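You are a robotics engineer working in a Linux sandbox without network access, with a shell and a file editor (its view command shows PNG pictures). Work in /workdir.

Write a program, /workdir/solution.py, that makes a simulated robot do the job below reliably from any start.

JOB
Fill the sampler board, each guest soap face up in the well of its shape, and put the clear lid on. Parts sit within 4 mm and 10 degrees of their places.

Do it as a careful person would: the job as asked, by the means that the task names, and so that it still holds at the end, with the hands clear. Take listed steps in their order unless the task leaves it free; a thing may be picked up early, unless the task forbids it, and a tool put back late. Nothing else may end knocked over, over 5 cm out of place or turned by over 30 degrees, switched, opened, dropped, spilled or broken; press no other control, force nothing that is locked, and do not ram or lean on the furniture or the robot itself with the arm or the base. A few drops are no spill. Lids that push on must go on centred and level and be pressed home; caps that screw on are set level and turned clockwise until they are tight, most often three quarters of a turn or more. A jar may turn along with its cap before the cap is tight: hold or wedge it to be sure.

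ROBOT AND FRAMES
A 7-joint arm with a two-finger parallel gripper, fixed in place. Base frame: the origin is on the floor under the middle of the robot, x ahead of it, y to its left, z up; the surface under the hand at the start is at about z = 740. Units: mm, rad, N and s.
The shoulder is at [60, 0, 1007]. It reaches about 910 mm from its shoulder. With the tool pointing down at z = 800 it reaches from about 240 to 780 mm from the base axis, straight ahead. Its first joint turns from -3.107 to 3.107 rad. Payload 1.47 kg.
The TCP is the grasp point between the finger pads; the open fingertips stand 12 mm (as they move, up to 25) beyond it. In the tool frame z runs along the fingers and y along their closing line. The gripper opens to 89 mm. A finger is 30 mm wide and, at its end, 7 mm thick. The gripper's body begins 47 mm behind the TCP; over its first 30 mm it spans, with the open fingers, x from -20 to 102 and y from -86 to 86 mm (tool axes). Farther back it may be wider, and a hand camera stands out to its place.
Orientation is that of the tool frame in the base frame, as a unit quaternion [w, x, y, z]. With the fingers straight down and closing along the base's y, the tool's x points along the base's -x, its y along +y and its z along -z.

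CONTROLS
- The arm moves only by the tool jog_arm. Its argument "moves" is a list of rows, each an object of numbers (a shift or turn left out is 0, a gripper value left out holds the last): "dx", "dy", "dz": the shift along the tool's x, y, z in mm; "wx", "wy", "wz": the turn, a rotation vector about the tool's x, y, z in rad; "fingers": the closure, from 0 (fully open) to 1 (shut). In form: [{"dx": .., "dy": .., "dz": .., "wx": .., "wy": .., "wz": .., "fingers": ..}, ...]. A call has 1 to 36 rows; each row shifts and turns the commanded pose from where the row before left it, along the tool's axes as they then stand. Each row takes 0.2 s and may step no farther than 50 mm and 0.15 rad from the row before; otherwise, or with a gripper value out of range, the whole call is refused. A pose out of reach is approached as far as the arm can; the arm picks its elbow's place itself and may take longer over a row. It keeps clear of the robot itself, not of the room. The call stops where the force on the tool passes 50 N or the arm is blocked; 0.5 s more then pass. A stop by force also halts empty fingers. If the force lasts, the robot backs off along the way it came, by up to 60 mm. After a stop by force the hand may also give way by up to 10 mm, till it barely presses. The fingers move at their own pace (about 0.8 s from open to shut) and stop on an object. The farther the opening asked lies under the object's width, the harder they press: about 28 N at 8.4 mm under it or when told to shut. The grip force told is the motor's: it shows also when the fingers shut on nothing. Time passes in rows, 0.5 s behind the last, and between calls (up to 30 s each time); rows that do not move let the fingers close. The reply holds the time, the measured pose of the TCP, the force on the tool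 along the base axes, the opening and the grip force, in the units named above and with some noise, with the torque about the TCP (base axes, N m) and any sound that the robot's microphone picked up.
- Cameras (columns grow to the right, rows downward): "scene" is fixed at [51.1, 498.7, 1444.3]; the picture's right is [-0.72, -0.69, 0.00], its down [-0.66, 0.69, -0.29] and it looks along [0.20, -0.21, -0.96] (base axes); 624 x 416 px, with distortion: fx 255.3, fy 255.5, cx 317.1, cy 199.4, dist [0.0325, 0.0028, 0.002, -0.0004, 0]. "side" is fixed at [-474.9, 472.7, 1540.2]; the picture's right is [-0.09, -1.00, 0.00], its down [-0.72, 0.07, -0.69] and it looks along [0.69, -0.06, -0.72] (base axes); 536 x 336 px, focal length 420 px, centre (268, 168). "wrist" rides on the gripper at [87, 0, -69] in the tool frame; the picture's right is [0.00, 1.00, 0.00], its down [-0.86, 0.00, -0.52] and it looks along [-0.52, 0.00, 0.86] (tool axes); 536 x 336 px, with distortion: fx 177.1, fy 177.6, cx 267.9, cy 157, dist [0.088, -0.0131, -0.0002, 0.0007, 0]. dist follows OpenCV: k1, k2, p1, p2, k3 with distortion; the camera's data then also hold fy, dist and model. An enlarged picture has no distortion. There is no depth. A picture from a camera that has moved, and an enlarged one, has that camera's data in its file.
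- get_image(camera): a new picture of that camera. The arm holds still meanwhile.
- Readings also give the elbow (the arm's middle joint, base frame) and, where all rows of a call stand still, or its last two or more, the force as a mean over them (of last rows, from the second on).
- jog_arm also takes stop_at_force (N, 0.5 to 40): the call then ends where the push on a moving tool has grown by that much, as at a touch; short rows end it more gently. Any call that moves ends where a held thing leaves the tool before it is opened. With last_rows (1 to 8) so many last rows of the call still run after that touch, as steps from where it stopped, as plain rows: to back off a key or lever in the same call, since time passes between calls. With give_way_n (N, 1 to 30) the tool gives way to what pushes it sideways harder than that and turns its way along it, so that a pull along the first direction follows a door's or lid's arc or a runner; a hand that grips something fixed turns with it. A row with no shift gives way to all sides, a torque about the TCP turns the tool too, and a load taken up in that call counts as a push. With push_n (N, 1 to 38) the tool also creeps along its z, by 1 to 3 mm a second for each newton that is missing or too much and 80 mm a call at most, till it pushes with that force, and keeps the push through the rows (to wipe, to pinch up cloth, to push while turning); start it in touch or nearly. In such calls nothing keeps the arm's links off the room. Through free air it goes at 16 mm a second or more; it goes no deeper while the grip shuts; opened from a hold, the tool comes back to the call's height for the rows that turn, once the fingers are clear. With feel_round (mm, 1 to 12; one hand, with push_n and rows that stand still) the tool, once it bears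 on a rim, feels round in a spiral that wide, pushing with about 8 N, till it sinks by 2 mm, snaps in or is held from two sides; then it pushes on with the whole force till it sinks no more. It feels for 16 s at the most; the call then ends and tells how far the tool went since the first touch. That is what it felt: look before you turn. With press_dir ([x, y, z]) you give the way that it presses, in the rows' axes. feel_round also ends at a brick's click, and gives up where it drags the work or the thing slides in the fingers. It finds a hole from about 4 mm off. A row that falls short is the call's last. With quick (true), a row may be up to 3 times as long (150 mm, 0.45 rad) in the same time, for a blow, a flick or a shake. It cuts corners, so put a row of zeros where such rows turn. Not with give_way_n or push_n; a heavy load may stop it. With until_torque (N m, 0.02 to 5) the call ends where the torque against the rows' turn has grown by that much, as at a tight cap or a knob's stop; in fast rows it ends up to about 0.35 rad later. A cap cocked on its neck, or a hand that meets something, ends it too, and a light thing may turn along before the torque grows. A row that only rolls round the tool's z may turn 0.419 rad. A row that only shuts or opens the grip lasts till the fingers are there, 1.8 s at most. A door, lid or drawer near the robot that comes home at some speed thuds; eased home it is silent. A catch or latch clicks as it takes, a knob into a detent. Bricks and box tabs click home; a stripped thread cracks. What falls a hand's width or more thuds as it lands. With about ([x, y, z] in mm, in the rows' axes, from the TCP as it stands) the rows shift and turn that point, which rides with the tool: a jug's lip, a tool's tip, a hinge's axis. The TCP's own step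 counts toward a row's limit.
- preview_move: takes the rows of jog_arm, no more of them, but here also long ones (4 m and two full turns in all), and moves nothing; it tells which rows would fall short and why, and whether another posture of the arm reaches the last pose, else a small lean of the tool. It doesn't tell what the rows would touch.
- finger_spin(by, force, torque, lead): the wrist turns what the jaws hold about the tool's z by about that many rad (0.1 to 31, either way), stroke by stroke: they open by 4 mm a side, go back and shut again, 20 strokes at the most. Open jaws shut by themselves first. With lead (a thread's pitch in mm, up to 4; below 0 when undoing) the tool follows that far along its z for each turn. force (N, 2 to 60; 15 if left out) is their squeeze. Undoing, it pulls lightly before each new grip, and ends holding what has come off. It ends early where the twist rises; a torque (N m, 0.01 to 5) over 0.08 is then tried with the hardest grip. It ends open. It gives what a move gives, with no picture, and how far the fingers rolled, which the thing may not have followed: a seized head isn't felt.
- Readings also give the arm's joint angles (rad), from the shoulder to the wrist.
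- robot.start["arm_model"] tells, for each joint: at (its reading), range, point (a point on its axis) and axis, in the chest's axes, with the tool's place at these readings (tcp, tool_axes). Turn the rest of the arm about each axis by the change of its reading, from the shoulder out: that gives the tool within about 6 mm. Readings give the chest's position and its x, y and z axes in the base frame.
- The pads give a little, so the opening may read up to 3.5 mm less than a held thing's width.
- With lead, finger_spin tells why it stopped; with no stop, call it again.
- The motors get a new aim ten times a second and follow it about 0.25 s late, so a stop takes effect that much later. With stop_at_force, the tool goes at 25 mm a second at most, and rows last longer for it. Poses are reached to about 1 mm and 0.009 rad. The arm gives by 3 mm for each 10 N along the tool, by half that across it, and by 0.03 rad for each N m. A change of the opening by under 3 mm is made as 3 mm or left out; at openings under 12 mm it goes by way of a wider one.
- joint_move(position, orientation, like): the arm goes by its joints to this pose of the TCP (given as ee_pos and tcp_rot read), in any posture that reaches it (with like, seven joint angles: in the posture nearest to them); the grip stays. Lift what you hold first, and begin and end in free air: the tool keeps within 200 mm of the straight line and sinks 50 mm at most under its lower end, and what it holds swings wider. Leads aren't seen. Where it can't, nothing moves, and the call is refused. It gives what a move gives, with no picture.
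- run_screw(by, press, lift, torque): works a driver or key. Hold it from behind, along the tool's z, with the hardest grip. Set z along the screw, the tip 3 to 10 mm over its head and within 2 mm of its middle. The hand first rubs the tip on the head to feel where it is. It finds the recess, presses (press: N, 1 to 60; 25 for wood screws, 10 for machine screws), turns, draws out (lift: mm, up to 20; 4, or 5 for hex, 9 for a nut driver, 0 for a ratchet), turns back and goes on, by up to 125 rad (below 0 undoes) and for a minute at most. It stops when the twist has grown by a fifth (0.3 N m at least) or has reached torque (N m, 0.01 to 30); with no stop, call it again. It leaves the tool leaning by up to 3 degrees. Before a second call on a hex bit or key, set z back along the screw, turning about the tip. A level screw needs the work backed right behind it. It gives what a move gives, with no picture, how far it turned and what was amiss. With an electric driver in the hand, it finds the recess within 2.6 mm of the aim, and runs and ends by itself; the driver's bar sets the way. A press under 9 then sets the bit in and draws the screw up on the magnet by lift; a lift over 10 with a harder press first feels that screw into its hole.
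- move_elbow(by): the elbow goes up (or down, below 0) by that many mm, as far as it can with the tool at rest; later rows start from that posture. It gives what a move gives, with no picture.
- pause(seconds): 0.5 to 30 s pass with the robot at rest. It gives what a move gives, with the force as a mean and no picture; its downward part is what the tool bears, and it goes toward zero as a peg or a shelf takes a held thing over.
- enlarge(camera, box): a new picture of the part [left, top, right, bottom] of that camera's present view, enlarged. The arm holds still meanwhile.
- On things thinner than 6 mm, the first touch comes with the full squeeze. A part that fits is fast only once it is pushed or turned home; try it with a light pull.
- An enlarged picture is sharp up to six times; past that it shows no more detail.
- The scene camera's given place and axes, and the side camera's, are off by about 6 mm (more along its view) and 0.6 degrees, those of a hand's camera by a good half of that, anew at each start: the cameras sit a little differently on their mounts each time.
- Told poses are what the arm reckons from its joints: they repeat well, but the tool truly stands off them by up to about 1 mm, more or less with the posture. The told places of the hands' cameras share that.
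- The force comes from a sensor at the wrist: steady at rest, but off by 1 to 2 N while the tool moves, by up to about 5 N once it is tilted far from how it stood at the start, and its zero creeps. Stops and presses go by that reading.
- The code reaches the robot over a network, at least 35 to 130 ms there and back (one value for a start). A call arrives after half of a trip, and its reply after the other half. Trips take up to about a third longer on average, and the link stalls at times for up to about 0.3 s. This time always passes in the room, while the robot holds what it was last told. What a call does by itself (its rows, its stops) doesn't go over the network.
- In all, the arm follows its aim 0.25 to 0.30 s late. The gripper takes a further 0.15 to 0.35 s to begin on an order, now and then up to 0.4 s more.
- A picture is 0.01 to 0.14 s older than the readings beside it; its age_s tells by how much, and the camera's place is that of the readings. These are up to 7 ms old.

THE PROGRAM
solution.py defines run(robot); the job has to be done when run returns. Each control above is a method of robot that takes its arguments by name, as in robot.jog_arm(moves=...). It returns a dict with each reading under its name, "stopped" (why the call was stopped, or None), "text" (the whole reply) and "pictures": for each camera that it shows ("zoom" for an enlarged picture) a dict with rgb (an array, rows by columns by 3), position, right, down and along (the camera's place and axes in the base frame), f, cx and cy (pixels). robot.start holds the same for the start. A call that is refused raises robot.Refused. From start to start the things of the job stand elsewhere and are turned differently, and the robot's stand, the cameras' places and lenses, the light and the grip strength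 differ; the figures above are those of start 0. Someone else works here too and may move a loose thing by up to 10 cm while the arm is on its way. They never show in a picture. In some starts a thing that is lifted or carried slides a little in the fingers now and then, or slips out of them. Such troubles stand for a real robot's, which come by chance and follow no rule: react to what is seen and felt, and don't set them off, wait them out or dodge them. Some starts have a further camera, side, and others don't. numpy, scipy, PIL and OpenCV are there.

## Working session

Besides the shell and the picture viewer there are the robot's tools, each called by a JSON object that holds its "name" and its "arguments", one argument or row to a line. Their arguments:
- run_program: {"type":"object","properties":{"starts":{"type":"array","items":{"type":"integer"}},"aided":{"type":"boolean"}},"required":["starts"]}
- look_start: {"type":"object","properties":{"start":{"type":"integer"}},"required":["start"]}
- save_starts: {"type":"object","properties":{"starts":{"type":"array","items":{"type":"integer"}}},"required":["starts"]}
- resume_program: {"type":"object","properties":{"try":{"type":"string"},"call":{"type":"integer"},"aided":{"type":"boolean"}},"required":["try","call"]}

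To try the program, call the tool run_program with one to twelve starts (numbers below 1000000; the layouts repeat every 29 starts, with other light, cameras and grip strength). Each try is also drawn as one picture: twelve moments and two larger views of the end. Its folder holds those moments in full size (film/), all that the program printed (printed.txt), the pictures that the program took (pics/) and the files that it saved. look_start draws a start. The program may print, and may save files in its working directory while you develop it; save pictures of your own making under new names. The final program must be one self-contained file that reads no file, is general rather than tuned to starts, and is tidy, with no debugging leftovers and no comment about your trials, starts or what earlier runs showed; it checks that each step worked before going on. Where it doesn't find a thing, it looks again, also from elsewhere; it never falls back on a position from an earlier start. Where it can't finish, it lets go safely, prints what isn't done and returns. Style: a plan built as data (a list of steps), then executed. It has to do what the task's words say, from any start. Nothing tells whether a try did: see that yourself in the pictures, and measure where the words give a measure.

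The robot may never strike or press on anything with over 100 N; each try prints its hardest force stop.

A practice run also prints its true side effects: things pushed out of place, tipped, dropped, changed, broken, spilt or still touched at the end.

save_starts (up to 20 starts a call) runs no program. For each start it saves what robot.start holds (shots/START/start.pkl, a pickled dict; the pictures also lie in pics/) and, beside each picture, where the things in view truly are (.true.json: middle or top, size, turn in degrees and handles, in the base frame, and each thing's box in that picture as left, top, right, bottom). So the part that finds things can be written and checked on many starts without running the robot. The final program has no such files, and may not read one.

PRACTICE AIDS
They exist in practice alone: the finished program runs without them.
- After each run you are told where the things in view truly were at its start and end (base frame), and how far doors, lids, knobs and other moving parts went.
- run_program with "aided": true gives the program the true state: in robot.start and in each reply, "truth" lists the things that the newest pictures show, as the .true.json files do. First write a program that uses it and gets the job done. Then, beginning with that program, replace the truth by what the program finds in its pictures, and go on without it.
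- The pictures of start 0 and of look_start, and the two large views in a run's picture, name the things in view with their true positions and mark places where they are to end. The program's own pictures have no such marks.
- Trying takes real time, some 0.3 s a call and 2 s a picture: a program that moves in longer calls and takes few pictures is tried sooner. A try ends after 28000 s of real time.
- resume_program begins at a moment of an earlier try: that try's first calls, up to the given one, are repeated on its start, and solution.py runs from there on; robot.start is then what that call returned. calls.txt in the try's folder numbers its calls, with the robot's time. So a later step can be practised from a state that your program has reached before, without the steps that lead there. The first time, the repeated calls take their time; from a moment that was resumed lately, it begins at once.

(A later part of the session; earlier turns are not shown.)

```bash
cd /workdir && cat src/1_parts.py src/2_vision.py
```

```text
"""Fill the sampler board with its ten guest soaps and put the clear lid on.

Things are found by their tint and then measured by fitting their drawings to the edges in the
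hand camera's pictures. Poses are 4 x 4 matrices in the base frame; units are mm, rad and N.
"""
from collections import Counter, namedtuple
from contextlib import suppress
from functools import cached_property, lru_cache

import cv2
import numpy as np
from scipy import ndimage, optimize
from scipy.spatial.transform import Rotation


# ---------------------------------------------------------------- poses and polygons

def pose(position=(0, 0, 0), turn=(0, 0, 0)):
    """The pose at a position, turned by a rotation vector."""
    matrix = np.eye(4)
    matrix[:3, :3] = Rotation.from_rotvec(turn).as_matrix()
    matrix[:3, 3] = position
    return matrix


def level(position, yaw):
    return pose(position, (0, 0, yaw))


def raised(frame, by):
    return pose((0, 0, by)) @ frame


def inverse(frame):
    return np.linalg.inv(frame)


def apply(frame, points):
    return np.asarray(points) @ frame[:3, :3].T + frame[:3, 3]


def yaw_of(frame):
    return np.arctan2(frame[1, 0] - frame[0, 1], frame[0, 0] + frame[1, 1])


def tilt_of(frame):
    return np.arccos(np.clip(frame[2, 2], -1, 1))


def difference(frame, other):
    """Shift and rotation vector, in base axes, that lead from other to frame."""
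    turn = Rotation.from_matrix(frame[:3, :3] @ other[:3, :3].T).as_rotvec()
    return np.r_[frame[:3, 3] - other[:3, 3], turn]


def nudged(frame, by):
    """The frame shifted and turned about its own origin, in base axes."""
    result = pose(frame[:3, 3] + by[:3], by[3:])
    result[:3, :3] = result[:3, :3] @ frame[:3, :3]
    return result


def wrap(angle):
    return (angle + np.pi) % (2 * np.pi) - np.pi


def first(entry):
    return entry[0]


def norm(vectors):
    return np.linalg.norm(vectors, axis=-1)


def unit(vectors):
    return vectors / np.maximum(norm(vectors), 1e-9)[..., None]


def turned(points, angle):
    c, s = np.cos(angle), np.sin(angle)
    return np.asarray(points) @ np.array([[c, s], [-s, c]])


def at_height(points, z):
    return np.column_stack([points, np.broadcast_to(z, len(points))])


def rectangle(length, width):
    return np.array([[1, -1], [1, 1], [-1, 1], [-1, -1]]) * [length / 2, width / 2]


def symmetric(half, order):
    """The counter-clockwise polygon of which half a sector is given, clockwise from +y."""
    half = np.array(half, float).reshape(-1, 2)
    sector = np.vstack([half[::-1], half * [-1, 1]])
    points = np.vstack([turned(sector, 2 * np.pi * k / order) for k in range(order)])
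    return points[norm(points - np.roll(points, 1, 0)) > 0.2]


def along_edges(polygon, spacing):
    """Evenly spaced points on a counter-clockwise polygon, and its outward normals there."""
    sides = np.roll(polygon, -1, 0) - polygon
    ends = np.cumsum(norm(sides))
    stations = np.arange(spacing / 2, ends[-1], spacing)
    side = np.searchsorted(ends, stations)
    ways = unit(sides)[side]
    points = polygon[side] + sides[side] - ways * (ends[side] - stations)[:, None]
    return points, ways[:, ::-1] * [1, -1]


def inset(polygon, by, spacing):
    """Points and outward normals on the line that runs that far inside a polygon."""
    points, normals = along_edges(polygon, spacing)
    points = points - by * normals
    depths = [cv2.pointPolygonTest(np.float32(polygon), tuple(point), True) for point in points]
    keep = np.array(depths) > by - 0.1
    return points[keep], normals[keep]


def circle(radius):
    return symmetric([radius * np.sin(np.pi / 24), radius * np.cos(np.pi / 24)], 24)


def hull(points):
    return cv2.convexHull(np.float32(points))[:, 0].astype(float)


def outside(polygon, points):
    """How far points lie outside a convex counter-clockwise polygon (below 0 inside)."""
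    normals = unit(np.roll(polygon, -1, 0) - polygon)[:, ::-1] * [1, -1]
    return (np.asarray(points) @ normals.T - (normals * polygon).sum(1)).max(-1)


# ---------------------------------------------------------------- drawings of the things

TABLE_Z = 740.0
SOAP_HEIGHT = 24.0
PANEL_INSET, PANEL_Z = 4.0, 24.3           # the low wall of the raised panel on a soap's face
WELL_FLOOR, BOARD_TOP = 10.0, 21.0         # the lid rests at the height of the wells' floors
SINK = BOARD_TOP - WELL_FLOOR
SLAB = rectangle(298, 128)                 # the light plate with the wells
CASE = rectangle(306, 136)                 # the board's dark base, and the lid
LID_FRAME = (29.0, 33.0)                   # lower and upper height of the lid's gold frame
KNOB_WIDTH, KNOB_TOP = 28.0, 61.0
WOOD_TINT = (0.32, -0.24)


class Soap:
    """One soap and its well; a soap's origin lies in its underside.

    order is that of its symmetry, well the place (x, y, degrees) on the board, and tint the
    colour as log(R/G), log(B/G), less the same of the table. grips are the closing lines in
    degrees that hold it, each with a cost. shade is -1 for black and 1 for white, and bevels
    are the radii of the lower and the upper edge.
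    """

    tip_height, least_tip_height = 13.0, 3.5     # of the fingertips, in a grip from above
    play = 10.0                                  # how much wider the fingers open to take it

    def __init__(self, name, order, well, tint, grips, outline, rim, shade=0, bevels=(0.7, 1.5)):
        self.name, self.order, self.tint = name, order, np.array(tint)
        self.shade, self.bevels = shade, bevels
        self.outline = symmetric(outline, order)
        self.hull = self.handle = hull(self.outline)
        self.panel = inset(self.outline, PANEL_INSET, 1.0)
        self.seat = level((well[0], well[1], WELL_FLOOR), np.radians(well[2]))
        self.rim = turned(symmetric(rim, order), np.radians(well[2])) + well[:2]
        self.turns = [level((0, 0, 0), 2 * np.pi * k / order) for k in range(order)]
        self.grips = {(mirror * degrees + 360 * k // order) % 180: cost
                      for degrees, cost in grips.items() for k in range(order) for mirror in (1, -1)}

    def corners(self, frame, low=0.0):
        return apply(frame, np.vstack([at_height(self.hull, z) for z in (low, SOAP_HEIGHT)]))

    def hides(self, frame):
        """The corners of each piece that can't be seen through."""
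        return [self.corners(frame)]


class Lid:
    """The clear lid; its origin lies in the middle of its lower rim."""

    name, hull, handle = "lid", CASE, circle(KNOB_WIDTH / 2)
    grips = {0: 0, 30: 1, 150: 1, 60: 2, 120: 2, 90: 2}
    tip_height, least_tip_height, play = LID_FRAME[1] + 6, LID_FRAME[1] + 5, 16.0
    seat = level((0, 0, WELL_FLOOR), 0)
    turns = [np.eye(4), level((0, 0, 0), np.pi)]

    def corners(self, frame, low=0.0):
        return apply(frame, np.vstack([at_height(CASE, z) for z in (low, LID_FRAME[1])]))

    def hides(self, frame):
        """The corners of each piece that can't be seen through, the handle first."""
        knob = np.vstack([at_height(self.handle, z) for z in (LID_FRAME[1], KNOB_TOP)])
        bars = [np.vstack([at_height(ring[[k - 1, k]], z) for z in LID_FRAME
                           for ring in (CASE, rectangle(296, 126))]) for k in range(4)]
        return [apply(frame, piece) for piece in (knob, *bars)]


LID = Lid()
TURNED_OVER = pose((0, 0, SOAP_HEIGHT), (0, np.pi, 0))     # leaves a soap's outline as it is
SOAPS = {soap.name: soap for soap in [
    Soap("moon", 1, (114, 30, -90), (-0.20, 0.40), {0: 0, 12: 0.5, 24: 2, 90: 5},
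         [0, 4.9, 5.7, 5.8, 10.4, 8.2, 15.8, 13.3, 17.3, 14.3, 18.8, 14.4, 20.0, 13.5,
          21.1, 11.1, 22.0, 4.8, 21.4, -0.7, 19.2, -5.9, 15.7, -10.4, 10.7, -14.3,
          5.4, -16.4, 0, -17.1],
         [0, 6.1, 5.6, 7.0, 10.3, 9.3, 16.5, 15.7, 19.3, 15.6, 21.1, 13.9, 22.4, 10.5,
          23.1, 5.3, 22.3, -1.2, 20.0, -6.7, 16.3, -11.4, 11.3, -15.3, 5.9, -17.4, 0, -18.2]),
    Soap("star", 5, (-57, 30, 0), (0.26, -0.72), {90: 0},
         [0, 21.1, 1.4, 20.8, 2.2, 20.1, 6.9, 10.8, 7.4, 10.2], [2.5, 22.2, 8.1, 11.2]),
    Soap("triangle", 3, (57, -30, 0), (0.30, 0.54), {90: 0},
         [1.3, 23.2, 2.5, 22.4, 3.2, 21.5], [1.6, 24.5, 3.9, 22.5]),
    Soap("heart", 1, (-114, 30, 0), (1.02, 0.24), {90: 0, 40: 0, 0: 2},
         [0, 13.1, 1.8, 15.4, 5.2, 17.6, 9.3, 18.4, 13.4, 17.6, 16.9, 15.2, 19.2, 11.7,
          20.0, 7.6, 19.3, 3.4, 16.9, -0.1, 1.7, -18.1, 0, -18.9],
         [0, 14.9, 1.3, 16.4, 4.9, 18.8, 9.4, 19.5, 13.6, 18.7, 17.7, 16.0, 20.3, 12.1,
          21.2, 7.6, 20.4, 3.1, 18.0, -0.5, 2.3, -19.1, 0, -20.2], bevels=(0, 0)),
    Soap("hexagon", 6, (0, 30, 0), (0.54, -0.55), {0: 0}, [1.1, 20.4], [1.3, 21.6]),
    Soap("clover", 4, (-114, -30, 0), (-0.16, -0.50), {45: 0, 0: 5},
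         [0, 20.6, 5.0, 19.3, 8.7, 15.6, 10.1, 11.1], [0, 21.8, 5.7, 20.3, 9.7, 16.3, 11.2, 11.2]),
    Soap("diamond", 2, (114, -30, 0), (0.12, 0.04), {32: 0, 0: 5, 90: 8},
         [0, 24.8, 1.4, 24.5, 2.3, 23.6, 16.3, 1.1], [2.4, 25.9, 17.5, 1.4], shade=1),
    Soap("square", 4, (0, -30, 0), (0.10, 0.13), {0: 0, 45: 8},
         [14.0, 17.0, 16.1, 16.1], [14.2, 18.2, 17.0, 17.0], shade=-1),
    Soap("drop", 1, (-57, -30, 0), (-0.55, 0.08), {0: 0, 26: 0.3, 90: 6},
         [0, 22.6, 1.2, 22.2, 2.2, 20.9, 13.4, -1.5, 14.5, -7.1, 13.4, -12.6, 10.2, -17.3,
          5.5, -20.4, 0, -21.4],
         [0, 24.3, 2.1, 23.4, 14.5, -1.1, 15.7, -7.0, 14.5, -13.0, 11.1, -18.0, 6.0, -21.4,
          0, -22.6]),
    Soap("oval", 2, (57, 30, 0), (0.46, 0.22), {0: 0, 25: 5, 55: 8, 90: 6},
         [2.3, 22.5, 6.4, 20.4, 10.0, 16.2, 12.6, 10.4, 14.0, 3.8],
         [2.5, 23.7, 7.1, 21.2, 11.0, 16.8, 13.7, 10.7, 15.1, 3.8]),
]}


# ---------------------------------------------------------------- drawing of the robot

SHOULDER = np.array([60.0, 0.0, 1007.0])
UPPER_ARM, FOREARM, WRIST_OFFSET, HAND_LENGTH = 297.7, 351.2, 76.0, 246.7
FOREARM_DROOP = 0.2225        # of the forearm's own axis, under the line from elbow to wrist
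MAX_OPENING = 89.0
FINGER_HALF_WIDTH = 15.0
CAMERA_MOUNT = np.array([[0, -0.85594, -0.51707, 86.8], [1, 0, 0, 0],
                         [0, -0.51707, 0.85594, -69.7], [0, 0, 0, 1]])
CAMERA_AND_WRIST = np.array([[(36, -45, -110), (108, 45, -47)], [(-115, -60, -290), (50, 60, -205)]])


def fingertip(opening):
    """How far the fingertips stand beyond the TCP."""
    return np.interp(opening, [0, 18, 36, 53, 71, 89], [24.5, 25.4, 24.7, 22.6, 18.5, 12.3])


def hand_boxes(opening):
    """Boxes (lower and upper corner, tool frame) that enclose the fingers and the body."""
    y, z, x = opening / 2, fingertip(opening), FINGER_HALF_WIDTH
    finger = np.array([[(-x, y, z - 50), (x, y + 7, z)],
                       [(-x + 2, y, z - 50), (x - 2, y + 12, z - 15)],
                       [(-x - 2, y + 2, -47), (x + 2, y + 22, z - 38)],
                       [(-x - 2, y + 2, -47), (x + 2, 70, z - 50)]])
    other = finger * [1, -1, 1]
    other[:, :, 1] = other[:, ::-1, 1]
    body = [[(-20, -86, -77), (36, 86, -47)], [(-70, -60, -170), (36, 60, -77)]]
    return np.vstack([finger, other, body])


# ---------------------------------------------------------------- pictures

class View:
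    """A picture with its camera. A view from the hand also knows where the fingers are."""

    def __init__(self, picture, table_tint=None, correction=np.eye(4), opening=None):
        self.rgb = np.float32(picture["rgb"])
        self.size = np.array(self.rgb.shape[1::-1])
        axes = np.column_stack([picture["right"], picture["down"], picture["along"]])
        self.told = pose(picture["position"], Rotation.from_matrix(axes).as_rotvec())
        self.frame = self.told @ correction
        self.eye = self.frame[:3, 3]
        self.focal = np.array([picture["f"], picture.get("fy", picture["f"])])
        self.centre = np.array([picture["cx"], picture["cy"]]) - 0.5
        self.dist = np.array(picture.get("dist", np.zeros(5)), float)
        self.opening = opening
        self.tool = self.told @ inverse(CAMERA_MOUNT)
        logs = np.log(cv2.GaussianBlur(self.rgb, (0, 0), 0.8) + 6)
        tint = logs[..., [0, 2]] - logs[..., [1]]
        self.light = logs.mean(2)
        self.table_tint = greenest_tint(tint) if table_tint is None else table_tint
        self.tint = tint - np.float32(self.table_tint)
        self.table = norm(self.tint) < 0.05
        ground = self.table | (norm(self.tint - WOOD_TINT) < 0.08)
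        self.light -= np.median(self.light[ground] if ground.any() else self.light)

    def project(self, points):
        """Pixels of points; those behind the camera land far outside the picture."""
        local = (np.asarray(points) - self.eye) @ self.frame[:3, :3]
        x, y = np.moveaxis(local[..., :2] / np.maximum(local[..., 2:], 1.0), -1, 0)
        k1, k2, p1, p2, k3 = self.dist
        r2 = np.minimum(x * x + y * y, 4.0)
        gain = 1 + r2 * (k1 + r2 * (k2 + r2 * k3))
        x, y, xn, yn = x * gain, y * gain, np.clip(x, -2, 2), np.clip(y, -2, 2)
        x = x + 2 * p1 * xn * yn + p2 * (r2 + 2 * xn * xn)
        y = y + 2 * p2 * xn * yn + p1 * (r2 + 2 * yn * yn)
        return np.clip(np.stack([x, y], -1) * self.focal + self.centre, -9000, 9000)

    def on_plane(self, pixels, z):
        """Where the rays of pixels meet a level plane; those that miss it land far away."""
        flat = (np.asarray(pixels, float).reshape(-1, 1, 2) - self.centre) / self.focal
        flat = cv2.undistortPoints(flat, np.eye(3), self.dist)[:, 0]
        rays = at_height(flat, 1.0) @ self.frame[:3, :3].T
        return self.eye + rays * ((z - self.eye[2]) / np.minimum(rays[:, 2], -0.05))[:, None]

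    def scale(self, point):
        """Pixels to the millimetre at a point."""
        return self.focal[0] / max((point - self.eye) @ self.frame[:3, 2], 20.0)

    def sample(self, image, pixels, border=cv2.BORDER_REPLICATE):
        return cv2.remap(image, np.float32(pixels), None, cv2.INTER_LINEAR, borderMode=border)

    def mask(self, polygons):
        image = np.zeros(self.light.shape, np.uint8)
        for polygon in polygons:
            cv2.fillPoly(image, [np.int32(np.round(polygon * 8))], 1, shift=3)
        return image

    def shows(self, points, also_behind=False):
        """Which points are in the picture and not hidden by (or seen against) the hand."""
        pixels = self.project(points)
        shown = ((pixels > 3) & (pixels < self.size - 4)).all(-1)
        if self.opening is None:
            return shown
        to_tool = inverse(self.tool)
        eye = apply(to_tool, self.eye)
        rays = apply(to_tool, points) - eye + 1e-9
        for low, high in hand_boxes(self.opening):
            first, second = (low - [2, 0, 2] - eye) / rays, (high + [2, 0, 2] - eye) / rays
            enter, leave = np.minimum(first, second).max(-1), np.maximum(first, second).min(-1)
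            shown &= ~((enter < leave) & (enter > 0) & (also_behind | (enter < 1)))
        return shown

    def likeness(self, tint, shade=0):
        """For each pixel, from 0 to 1, how well it matches a tint (and a shade)."""
< truncated lines 341-533 >
...soap.shade < 0)
        keep &= ~covered(view, soap_mask(view, soap, frame), beside)
        return points[keep], across[keep]

    return Target(view, contour, "step")


def panel_target(view, soap, kind="dark"):
    """The panel's low wall, a thin line where it faces the camera; dark on an upright soap."""
    wall, normals = at_height(soap.panel[0], PANEL_Z), at_height(soap.panel[1], 0.0)

    def contour(frame):
        sight = unit(apply(inverse(frame), view.eye) - wall)
        keep = ((sight * normals).sum(1) > 0.2) & (sight[:, 2] > 0.18)
        keep &= view.shows(apply(frame, wall))
        return wall[keep], unit(np.cross(normals[:, [1, 0, 2]] * [-1, 1, 0], sight))[keep]

    return Target(view, contour, kind)


def board_target(view, filled=(), in_front=()):
    """The slab's edges and the rims of the empty wells; in_front: points of things in the way."""
    def contour(frame):
        eye = apply(inverse(frame), view.eye)
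        points, across, upper = prism_edges(SLAB, 3.0, eye, (BOARD_TOP, BOARD_TOP))
        parts = [(points[upper], across[upper])]
        hidden = list(in_front)
        for soap in SOAPS.values():
            if soap.name in filled:
                hidden.append(soap.corners(frame @ soap.seat, BOARD_TOP - WELL_FLOOR))
            else:
                points, across, _ = prism_edges(soap.rim, 2.0, eye, (BOARD_TOP, BOARD_TOP))
                parts.append((points, -across))
        points, across = (np.vstack(part) for part in zip(*parts))
        mask = view.mask([hull(view.project(corners)) for corners in hidden])
        placed = apply(frame, points)
        keep = view.shows(placed) & ~covered(view, cv2.dilate(mask, np.ones((9, 9))), placed)
        return points[keep], across[keep]

    wood = view.likeness(WOOD_TINT)
    usual = np.percentile(view.light[wood > 0.5], 60) if (wood > 0.5).any() else 0.0
    lit = np.clip((view.light - usual + 0.9) / 0.6, 0, 1)
    return Target(view, contour, "border", np.float32(wood * lit))


def lid_target(view):
    """The outer edge of the lid's gold frame."""
    def contour(frame):
        points, across, _ = prism_edges(CASE, 2.0, apply(inverse(frame), view.eye), LID_FRAME)
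        keep = view.shows(apply(frame, points))
        return points[keep], across[keep]

    gold = np.clip((-view.tint[..., 1] - 0.2) / 0.25, 0, 1) * (view.tint[..., 0] > -0.05)
    return Target(view, contour, "border", np.float32(gold))


def normals_in(view, frame, across):
    """The directions in the picture that lead outward from a contour."""
    return unit((across @ frame[:3, :3].T @ view.frame[:3, :3])[:, :2])


def edge_offsets(target, pixels, normals, reach):
    """How far outward of each pixel the thing's edge lies, and how clear it is (0 to 1)."""
    def slope(profile, width, order=1):
        return ndimage.gaussian_filter1d(profile, width, axis=1, order=order, mode="nearest")

    view = target.view
    offsets = np.arange(-reach - 4, reach + 4.1, 0.5)
    lines = pixels[:, None] + normals[:, None] * offsets[:, None]
    sideways = normals[:, None, ::-1] * [1, -1]
    colours = np.mean([view.sample(view.rgb, lines + k * sideways) for k in (-2, -1, 0, 1, 2)], 0)
    change = norm(slope(colours ** 2.2, 1.2))
    if target.kind == "border":
        width = max(2.4, reach / 4)
        clear = -slope(view.sample(target.inside, lines), width) * width * 2.9
    else:
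        if target.kind != "step":
            bend = slope(colours.mean(2), 2.2, order=2)
            change = np.maximum(bend if target.kind == "dark" else -bend, 0)
        clear = norm(slope(colours, 2.0)) / 3.0 if target.kind == "step" else change / 0.6
        clear = np.where(clear >= ndimage.maximum_filter1d(clear, 5), np.tanh(clear), 0)
    best = (clear * np.exp(-(offsets / (1.5 * reach)) ** 2)).argmax(1)
    change *= np.exp(-((offsets - offsets[best, None]) / 2.5) ** 4)
    change = np.maximum(change - 0.5 * change.max(1, keepdims=True), 0) + 1e-9
    return change @ offsets / change.sum(1), np.clip(clear[np.arange(len(best)), best], 0, 1)


def fit(targets, guess, spread, reach, axes=np.eye(4)):
    """Fit a thing's pose to its edges, which are at first looked for up to reach mm away.

    spread says how far the pose may stray from the guess: three shifts along and three turns
    about the given axes. The quality is the share of the contour that has an edge on it.
    """
    axes = np.kron(np.eye(2), axes[:3, :3])
    stiffness = axes @ np.diag(1 / np.square(spread)) @ axes.T
    frame, quality, count = guess, 0, 0
    for share in (1, 1, 0.7, 0.5, 0.35, 0.2, 0.1, 0, 0, 0):
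        matrix, vector = stiffness.copy(), stiffness @ difference(guess, frame)
        hits = count = 0
        for target in targets:
            view = target.view
            points, across = target.contour(frame)
            if len(points) < 8:
                continue
            points, normals = apply(frame, points), normals_in(view, frame, across)
            scale = view.scale(points.mean(0))
            pixels, search = view.project(points), max(share * reach * scale, 3.0)
            offsets, clear = edge_offsets(target, pixels, normals, search)
            moves = np.stack([((view.project(points + shift) - pixels) * normals).sum(1) / 0.1
                              for shift in np.eye(3) * 0.1], 1)
            rows = np.hstack([moves, np.cross(points - frame[:3, 3], moves)])
            weights = np.clip((clear - 0.25) / 0.35, 0, 1) / (1 + (offsets / (0.3 * search)) ** 2)
            matrix += rows.T @ (rows * weights[:, None]) / 4
            vector += rows.T @ (offsets * weights) / 4
            hits += ((clear > 0.35) & (np.abs(offsets) < max(1.2, 0.3 * scale))).sum()
            count += len(points)
        frame = nudged(frame, np.linalg.solve(matrix, vector))
        quality = hits / max(count, 40)
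    return Fit(frame, quality, count)


def edge_maps(view, slack):
    """For eight directions, how clear an edge across it lies within slack pixels."""
    smooth = cv2.GaussianBlur(view.rgb, (0, 0), 1.2)
    down, right = np.gradient(smooth, axis=(0, 1))
    slopes = np.array([norm(np.cos(angle) * right + np.sin(angle) * down)
                       for angle in np.arange(8) * np.pi / 8], np.float32)
    clear = np.clip((slopes - 1.5 * np.roll(slopes, 4, 0) - 1.0) / 3.0, 0, 1)
    disc = cv2.getStructuringElement(cv2.MORPH_ELLIPSE, (2 * int(slack) + 1,) * 2)
    return np.array([cv2.GaussianBlur(cv2.dilate(part, disc), (0, 0), slack / 2) for part in clear])


def search(targets, guesses, shifts, slack, count=5):
    """The guesses, each at its best shift, that have most edges within slack mm of their contour."""
    middle = apply(guesses[0], (0, 0, SOAP_HEIGHT / 2))
    found, totals = np.zeros((len(guesses), len(shifts))), np.zeros((len(guesses), 1))
    for view, contour, _, _ in targets:
        edges = edge_maps(view, max(slack * view.scale(middle), 1.0))
        centres = np.float32(view.project(middle + shifts))[:, None]
        sizes = np.float32([view.scale(middle + shift) for shift in shifts])[:, None, None]
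        for index, frame in enumerate(guesses):
            points, across = (part[::2] for part in contour(frame))
            normals = normals_in(view, frame, across)
            directions = np.round(np.arctan2(normals[:, 1], normals[:, 0]) / np.pi * 8).astype(int)
            figure = (view.project(apply(frame, points)) - view.project(middle)) / view.scale(middle)
            pixels = np.clip(centres + sizes * np.float32(figure) + 0.5, 0, view.size - 1).astype(int)
            found[index] += edges[directions % 8, pixels[..., 1], pixels[..., 0]].sum(1)
            totals[index] += len(points)
    scores = (found / np.maximum(totals, 20)).max(1)
    return [pose(shifts[found[index].argmax()]) @ guesses[index]
            for index in np.argsort(-scores)[:count]]


def grid(*steps):
    return np.stack(np.meshgrid(*steps), -1).reshape(-1, len(steps))


def face_likeness(view, soap, frame):
    """How much of the place of a soap's face has its colour."""
    face = apply(frame, at_height(np.vstack([soap.panel[0], soap.panel[0] / 2]), SOAP_HEIGHT))
    face = face[view.shows(face)]
    colour = view.likeness(soap.tint, soap.shade)
    return view.sample(colour, view.project(face)[None]).mean() if len(face) else 0.0


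ON_TABLE = (20, 20, 0.3, 0.001, 0.001, 0.5)
IN_WELL = (0.7, 0.7, 0.4, 0.005, 0.005, 0.03)
IN_HAND = (2, 0.5, 2, 0.01, 0.05, 0.03)       # along and about the tool's axes
FREE = (20, 20, 20, 0.1, 0.1, 0.5)


def fit_standing_soap(view, soap, near, within):
    """The pose of a soap that stands level, within so many mm of a point under its middle."""
    targets = soap_targets([view], soap)
    steps = np.arange(-within, within + 0.1, 1.5)
    guesses = [level(near, yaw) for yaw in np.arange(0, 2 * np.pi / soap.order, np.pi / 30)]
    guesses = search(targets, guesses, grid(steps, steps, [0]), 1.0)
    return best_fit(fit(targets, guess, ON_TABLE, 2) for guess in guesses)


def colour_area(view, soap, near):
    """How many square millimetres of a close view clearly have the soap's colour."""
    return (view.likeness(soap.tint, soap.shade) > 0.9).sum() / view.scale(near) ** 2


def middle_of_colour(views, soap, near):
    """The point, within 45 mm of near, that has the soap's colour round it in all the views."""
    steps = np.arange(-45, 46, 3.0)
    points = near + grid(steps, steps, np.arange(-3, 49, 3.0))
    scores = np.ones(len(points))
    for view in views:
        colour = cv2.GaussianBlur(view.likeness(soap.tint, soap.shade), (0, 0), 10 * view.scale(near))
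        scores *= 0.03 + view.sample(colour, view.project(points)[None], cv2.BORDER_CONSTANT)[0]
    return points[scores.argmax()]


def orientations(soap, step):
    """Turns about step apart that give all of a soap's outlines; either side may be its face."""
    for tilt in np.linspace(0, np.pi / 2, round(np.pi / 2 / step) + 1):
        sweep = np.pi if tilt == np.pi / 2 else 2 * np.pi
        for way in np.linspace(0, sweep, round(sweep * np.sin(tilt) / step) or 1, endpoint=False):
            for yaw in np.arange(0, 2 * np.pi / soap.order - 0.01, step):
                yield pose(turn=tilt * np.array([np.cos(way), np.sin(way), 0])) @ level((0, 0, 0), yaw)


def fit_fallen_soap(views, soap, near):
    """The pose of a soap that may lie any way up, on the table or on other things."""
    targets = [outline_target(view, soap) for view in views]
    middle = pose(middle_of_colour(views, soap, near))
    guesses = [middle @ turn @ pose((0, 0, -SOAP_HEIGHT / 2))
               for turn in orientations(soap, np.pi / 12)]
    steps = np.arange(-7.5, 7.6, 2.5)
    guesses = search(targets, guesses, grid(steps, steps, np.arange(-15, 5.1, 2.5)), 1.8, 20)
    found = best_fit(fit(targets, guess, FREE, 3) for guess in guesses)
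    frame = max((found.frame, found.frame @ TURNED_OVER),
                key=lambda frame: sum(panel_evidence(view, soap, frame) for view in views))
    return found._replace(frame=frame)


def panel_evidence(view, soap, frame):
    """Above 0 where the view shows the panel on the side that the pose takes for the face."""
    frame = fit([outline_target(view, soap)], frame, (1, 1, 1, 0.01, 0.01, 0.01), 1.5).frame
    dark, bright = (fit([panel_target(view, soap, kind)], frame, (0.05,) * 3 + (0.001,) * 3, 0)
                    for kind in ("dark", "bright"))
    return (dark.quality + bright.quality) * max(dark.count, 40) - 0.35 * dark.count


def fit_soap_again(view, soap, guess):
    """The pose of a soap at rest that was measured before, if from farther away."""
    targets, steps = soap_targets([view], soap), np.arange(-6, 6.1, 1.5)
    found = fit(targets, guess, ON_TABLE, 1.5)
    if found.quality > 0.85:
        return found
    guesses = [nudged(guess, np.r_[np.zeros(5), yaw]) for yaw in (-0.2, -0.1, 0, 0.1, 0.2)]
    guesses = search(targets, guesses, grid(steps, steps, [0]), 1.0, 3)
    return best_fit([found] + [fit(targets, guess, ON_TABLE, 2) for guess in guesses])


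def fit_held_soap(view, soap, guess):
    """The pose of a soap between the fingers, where it may have slid along the pads."""
    targets, axes = soap_targets([view], soap), view.tool[:3, :3]
    found = fit(targets, guess, IN_HAND, 1, view.tool)
    if found.quality > 0.85:
        return found
    middle = pose(apply(guess, (0, 0, SOAP_HEIGHT / 2)))
    guesses = [middle @ pose(turn=axes @ (0, tilt, yaw)) @ inverse(middle) @ guess
               for tilt in np.arange(-0.6, 0.61, 0.06) for yaw in (-0.1, 0, 0.1)]
    shifts = grid(np.arange(-12, 12.1, 1.2), [0], np.arange(-6, 12.1, 1.2)) @ axes.T
    slid = best_fit(fit(targets, guess, IN_HAND, 1.5, view.tool)
                    for guess in search(targets, guesses, shifts, 0.8, 8))
    return slid if slid.quality > found.quality + 0.08 else found


def fit_held_lid(views, guess):
    """The pose of the lid, held by its knob, where it may have slid or swung."""
    targets, tool = [lid_target(view) for view in views], views[0].tool
    found = fit(targets, guess, IN_HAND, 3, tool)
    if found.quality > 0.85:
        return found
    knob = pose(apply(guess, (0, 0, KNOB_TOP - 8)))
    swings = [knob @ pose(turn=tool[:3, :3] @ (0, tilt, yaw)) @ inverse(knob)
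              for tilt in (-0.3, -0.15, 0, 0.15, 0.3) for yaw in (-0.15, 0, 0.15)]
    loose = (6, 0.7, 6, 0.02, 0.2, 0.2)
    return best_fit([found] + [fit(targets, swing @ guess, loose, 12, tool) for swing in swings])


def fit_fallen_lid(views, guesses):
    """The pose of a lid that may lie askew on the board."""
    targets, top = [lid_target(view) for view in views], pose((0, 0, LID_FRAME[1]))
    tilts = [(0, 0, 0), (0.15, 0, 0), (-0.15, 0, 0), (0, 0.08, 0), (0, -0.08, 0)]
    found = best_fit(fit(targets, guess @ top @ pose(turn=tilt) @ inverse(top), FREE, 20)
                     for guess in guesses for tilt in tilts)
    return fit(targets, found.frame, FREE, 5)


def best_fit(fits):
    return max(fits, key=lambda result: result.quality)


def solve_mount(views, boards):
    """The hand camera's true place on its mount, from the board as fitted in several views.

    Gives the correction of the camera's pose, the board's pose and the largest disagreement.
    """
    corners = at_height(SLAB, BOARD_TOP)
    seen = [apply(inverse(view.frame) @ board, corners) for view, board in zip(views, boards)]

    def misses(x):
        mount, board = pose(x[:3], x[3:6]), level(x[6:9], x[9])
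        return np.array([apply(view.told @ mount, points) - apply(board, corners)
                         for view, points in zip(views, seen)])

    def costs(x):
        return np.r_[misses(x).ravel() / 0.6, x[:3] / 4, x[3:6] / 0.01, (x[8] - TABLE_Z) / 1.5]

    guess = np.r_[np.zeros(6), boards[-1][:3, 3], yaw_of(boards[-1])]
    x = optimize.least_squares(costs, guess, x_scale="jac").x
    return pose(x[:3], x[3:6]), level(x[6:9], x[9]), norm(misses(x)).max()
```

```bash
cd /workdir && sed -n 75,275p src/2_vision.py
```

```text
    def likeness(self, tint, shade=0):
        """For each pixel, from 0 to 1, how well it matches a tint (and a shade)."""
        tint = np.asarray(tint)
        strength, way = norm(tint), unit(tint)
        along = self.tint @ way / strength
        across = self.tint @ [-way[1], way[0]] / (0.05 + 0.1 * strength)
        match = np.clip((along - 0.3) / 0.4, 0, 1) * np.exp(-(across / 1.3) ** 4)
        match *= np.clip((1.45 + 0.06 / strength - along) / 0.3, 0, 1)
        if shade:
            match *= np.clip(0.5 + shade * (self.light + 0.42 + 0.2 * shade) / 0.2, 0, 1)
        return np.float32(match)

    def table_outline(self):
        """The convex outline, in pixels, of the larger patches of table."""
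        clean = cv2.morphologyEx(np.uint8(self.table), cv2.MORPH_OPEN, np.ones((5, 5)))
        _, labels, stats, _ = cv2.connectedComponentsWithStats(clean)
        areas = np.r_[0, stats[1:, cv2.CC_STAT_AREA]]
        rows, columns = np.nonzero(areas[labels] > 0.1 * areas.max())
        return hull(np.column_stack([columns, rows])) if len(rows) else None


def greenest_tint(tint):
    """The table's tint: the greenest of those that cover much of a wide picture."""
    edges = np.linspace(-0.6, 0.6, 121)
    counts = np.histogram2d(*tint.reshape(-1, 2).T, bins=(edges, edges))[0]
    share = ndimage.gaussian_filter(counts, 1.2)
    peaks = np.argwhere((share == ndimage.maximum_filter(share, 7)) & (share > 0.04 * share.max()))
    peak = edges[min(peaks, key=max)] + 0.005
    return np.median(tint[norm(tint - peak) < 0.04], axis=0)


# ---------------------------------------------------------------- finding things roughly

def patches_of(likeness):
    """Patches of a colour; a second, stricter pass parts them from the wood and the lid's frame."""
    for least, width in ((0.5, 3), (0.9, 9)):
        mask = cv2.morphologyEx(np.uint8(likeness > least), cv2.MORPH_OPEN, np.ones((width, width)))
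        count, labels, stats, middles = cv2.connectedComponentsWithStats(mask)
        for label in range(1, count):
            yield labels == label, stats[label, cv2.CC_STAT_AREA], max(stats[label, 2:4]), middles[label]


def soap_sightings(view, soap):
    """Patches that may be this soap, best first, as (score, middle in the base frame)."""
    table = view.table_outline()
    if table is None:
        return []
    ground = view.table | (view.likeness(WOOD_TINT) > 0.5)
    sightings = []
    for patch, area, span, pixel in patches_of(view.likeness(soap.tint, soap.shade)):
        middle = view.on_plane(pixel, TABLE_Z + SOAP_HEIGHT / 2)[0]
        if outside(table, pixel) > 2 or radius_of(middle) > 950:
            continue
        figures = [view.project(soap.corners(level((*middle[:2], TABLE_Z), yaw))) for yaw in (0, 1, 2)]
        expected = max(np.mean([cv2.contourArea(np.float32(hull(f))) for f in figures]), 1.0)
        size = area / expected
        if not 0.2 < size < 1.7 or span > 2.2 * np.sqrt(expected) or not view.shows(middle, True):
            continue
        distance = ndimage.distance_transform_edt(~patch)
        free = ground[(distance > 2) & (distance < 3 + 0.25 * np.sqrt(expected))].mean()
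        score = min(size / 0.7, 1.0, 1.2 / size) * (free if soap.shade else 0.6 + 0.4 * free)
        if score > 0.3:
            sightings.append((score, middle))
    return sorted(sightings, key=first, reverse=True)


def match_from_above(view, evidence, z, pattern, near, within):
    """The score and the level pose at which a pattern fits the evidence best, seen from above.

    pattern(points) weighs points of the thing's own plane; a score of 1 is a perfect match.
    """
    cell = 4.0
    table = view.table_outline()
    if table is None:
        return 0.0, None
    steps = np.arange(-within - 180, within + 181, cell)
    grid = np.stack(np.meshgrid(steps, steps), -1).reshape(-1, 2)
    points = at_height(grid + near[:2], z)
    pixels = view.project(points)
    usable = view.shows(points, also_behind=True) & (outside(table, pixels) < 40)
    blurred = cv2.GaussianBlur(evidence, (0, 0), max(0.4 * cell * view.scale(near), 0.3))
    above = view.sample(blurred, pixels.reshape(len(steps), -1, 2))
    above *= usable.reshape(above.shape)
    own = np.arange(-180, 181, cell)
    own = np.stack(np.meshgrid(own, own), -1)
    weights = np.float32(pattern(own.reshape(-1, 2)).reshape(own.shape[:2]))
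    weights = np.where(weights > 0, weights / weights[weights > 0].sum(),
                       weights / -weights[weights < 0].sum())
    best = (0.0, None)
    for degrees in np.arange(0, 180, 2.0):
        spin = cv2.getRotationMatrix2D(((len(own) - 1) / 2,) * 2, -degrees, 1)
        scores = cv2.matchTemplate(above, cv2.warpAffine(weights, spin, weights.shape), cv2.TM_CCORR)
        _, score, _, corner = cv2.minMaxLoc(scores)
        if score > best[0]:
            middle = near[:2] - within + np.array(corner) * cell
            best = (score, level((*middle, TABLE_Z), np.radians(degrees)))
    return best


def find_board(view, near, within):
    """The score and rough pose, but for half a turn, of what looks most like the board."""
    def pattern(points):
        edge = outside(SLAB, points)
        to_well = np.min([norm(points - soap.seat[:2, 3]) for soap in SOAPS.values()], axis=0)
        return 1.0 * ((edge < 0) & (to_well > 22)) - ((edge > 0) & (edge < 20) | (to_well < 12))

    return match_from_above(
        view, view.likeness(WOOD_TINT), TABLE_Z + BOARD_TOP, pattern, near, within)


def find_lid(view, near, within, board, lift=0.0):
    """The score and rough pose of what looks most like the lid, if it lay lift above the table."""
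    def pattern(points):
        off_frame = np.abs(outside(CASE, points) + 2.5)
        return 1.0 * (off_frame < 5) - ((off_frame > 9) & (off_frame < 19))

    gold = np.clip((view.tint[..., 0] - view.tint[..., 1] - 0.08) / 0.3, 0, 1)
    if board is not None:
        around = along_edges(rectangle(340, 170), 10)[0]
        on_board = view.mask([view.project(apply(board, at_height(around, WELL_FLOOR)))])
        gold = np.where(on_board, np.clip((-view.tint[..., 1] - 0.35) / 0.15, 0, 1), gold)
    score, frame = match_from_above(view, gold, TABLE_Z + LID_FRAME[1] + lift, pattern, near, within)
    return score, None if frame is None else raised(frame, lift)


# ---------------------------------------------------------------- measuring things by their edges

Fit = namedtuple("Fit", "frame quality count")
# contour(frame) gives points on a thing's edges and the directions across them, in its own frame.
# An edge is a "step" in colour, a "dark" or "bright" line, or the "border" of the map inside.
Target = namedtuple("Target", "view contour kind inside", defaults=[None])


def prism_edges(polygon, spacing, eye, heights, bevels=(0.0, 0.0)):
    """Where a prism's rims border its outline, seen from eye (all in the prism's frame).

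    Gives the points, the outward normals of their planes of sight, and which are upper edges.
    """
    points, normals = along_edges(polygon, spacing)
    facing = ((eye[:2] - points) * normals).sum(1) > 0
    low, high = (np.flatnonzero(facing != seen) for seen in (eye[2] < heights[0], eye[2] > heights[1]))
    points, normals = points[np.r_[low, high]], normals[np.r_[low, high]]
    upper = np.arange(len(points)) >= len(low)
    bevel = np.where(upper, bevels[1], bevels[0])
    core = at_height(points - normals * bevel[:, None],
                     np.where(upper, heights[1] - bevel, heights[0] + bevel))
    across = unit(np.cross(at_height(normals[:, ::-1] * [-1, 1], 0.0), core - eye))
    across *= np.sign((across * at_height(normals, 2.0 * upper - 1)).sum(1))[:, None]
    return core + across * bevel[:, None], across, upper


def upright_edges(polygon, spacing, eye, heights):
    """The points and normals on those upright corners of a prism that border its outline."""
    after = unit(np.roll(polygon, -1, 0) - polygon)[:, ::-1] * [1, -1]
    before = np.roll(after, 1, 0)
    sight = polygon - eye[:2]
    convex = before[:, 0] * after[:, 1] > before[:, 1] * after[:, 0]
    grazed = convex & ((sight * after).sum(1) * (sight * before).sum(1) < 0)
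    across = unit(sight[grazed, ::-1] * [1, -1])
    across *= np.sign((across * (after + before)[grazed]).sum(1))[:, None]
    zs = np.arange(heights[0] + 2, heights[1] - 2, spacing)
    points = at_height(np.repeat(polygon[grazed], len(zs), 0), np.tile(zs, grazed.sum()))
    return points, at_height(np.repeat(across, len(zs), 0), 0.0)


def soap_mask(view, soap, frame):
    """The pixels that a soap covers."""
    low, high = (view.project(apply(frame, at_height(soap.outline, z)))
                 for z in (0.3, SOAP_HEIGHT - 0.6))
    sides = np.stack([low, np.roll(low, 1, 0), np.roll(high, 1, 0), high], 1)
    return view.mask([low, high, *sides])


def covered(view, mask, points):
    return view.sample(mask, view.project(points)[None])[0] > 0


def soap_targets(views, soap, upper_only=False):
    """A soap's outline and the panel on its face; of a seated soap only the upper part counts."""
    return [target for view in views
            for target in (outline_target(view, soap, upper_only), panel_target(view, soap))]


def outline_target(view, soap, upper_only=False):
    def contour(frame):
        eye = apply(inverse(frame), view.eye)
        heights = (0.0, SOAP_HEIGHT)
        points, across, upper = prism_edges(soap.outline, 1.0, eye, heights, soap.bevels)
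        if upper_only:
            points, across = points[upper], across[upper]
        else:
            more = upright_edges(soap.outline, 1.5, eye, heights)
            points, across = np.vstack([points, more[0]]), np.vstack([across, more[1]])
        beside = apply(frame, points + across * (0.6 + 1.5 / view.scale(frame[:3, 3])))
        keep = view.shows(apply(frame, points), also_behind=soap.shade < 0)
        keep &= ~covered(view, soap_mask(view, soap, frame), beside)
        return points[keep], across[keep]

    return Target(view, contour, "step")
```

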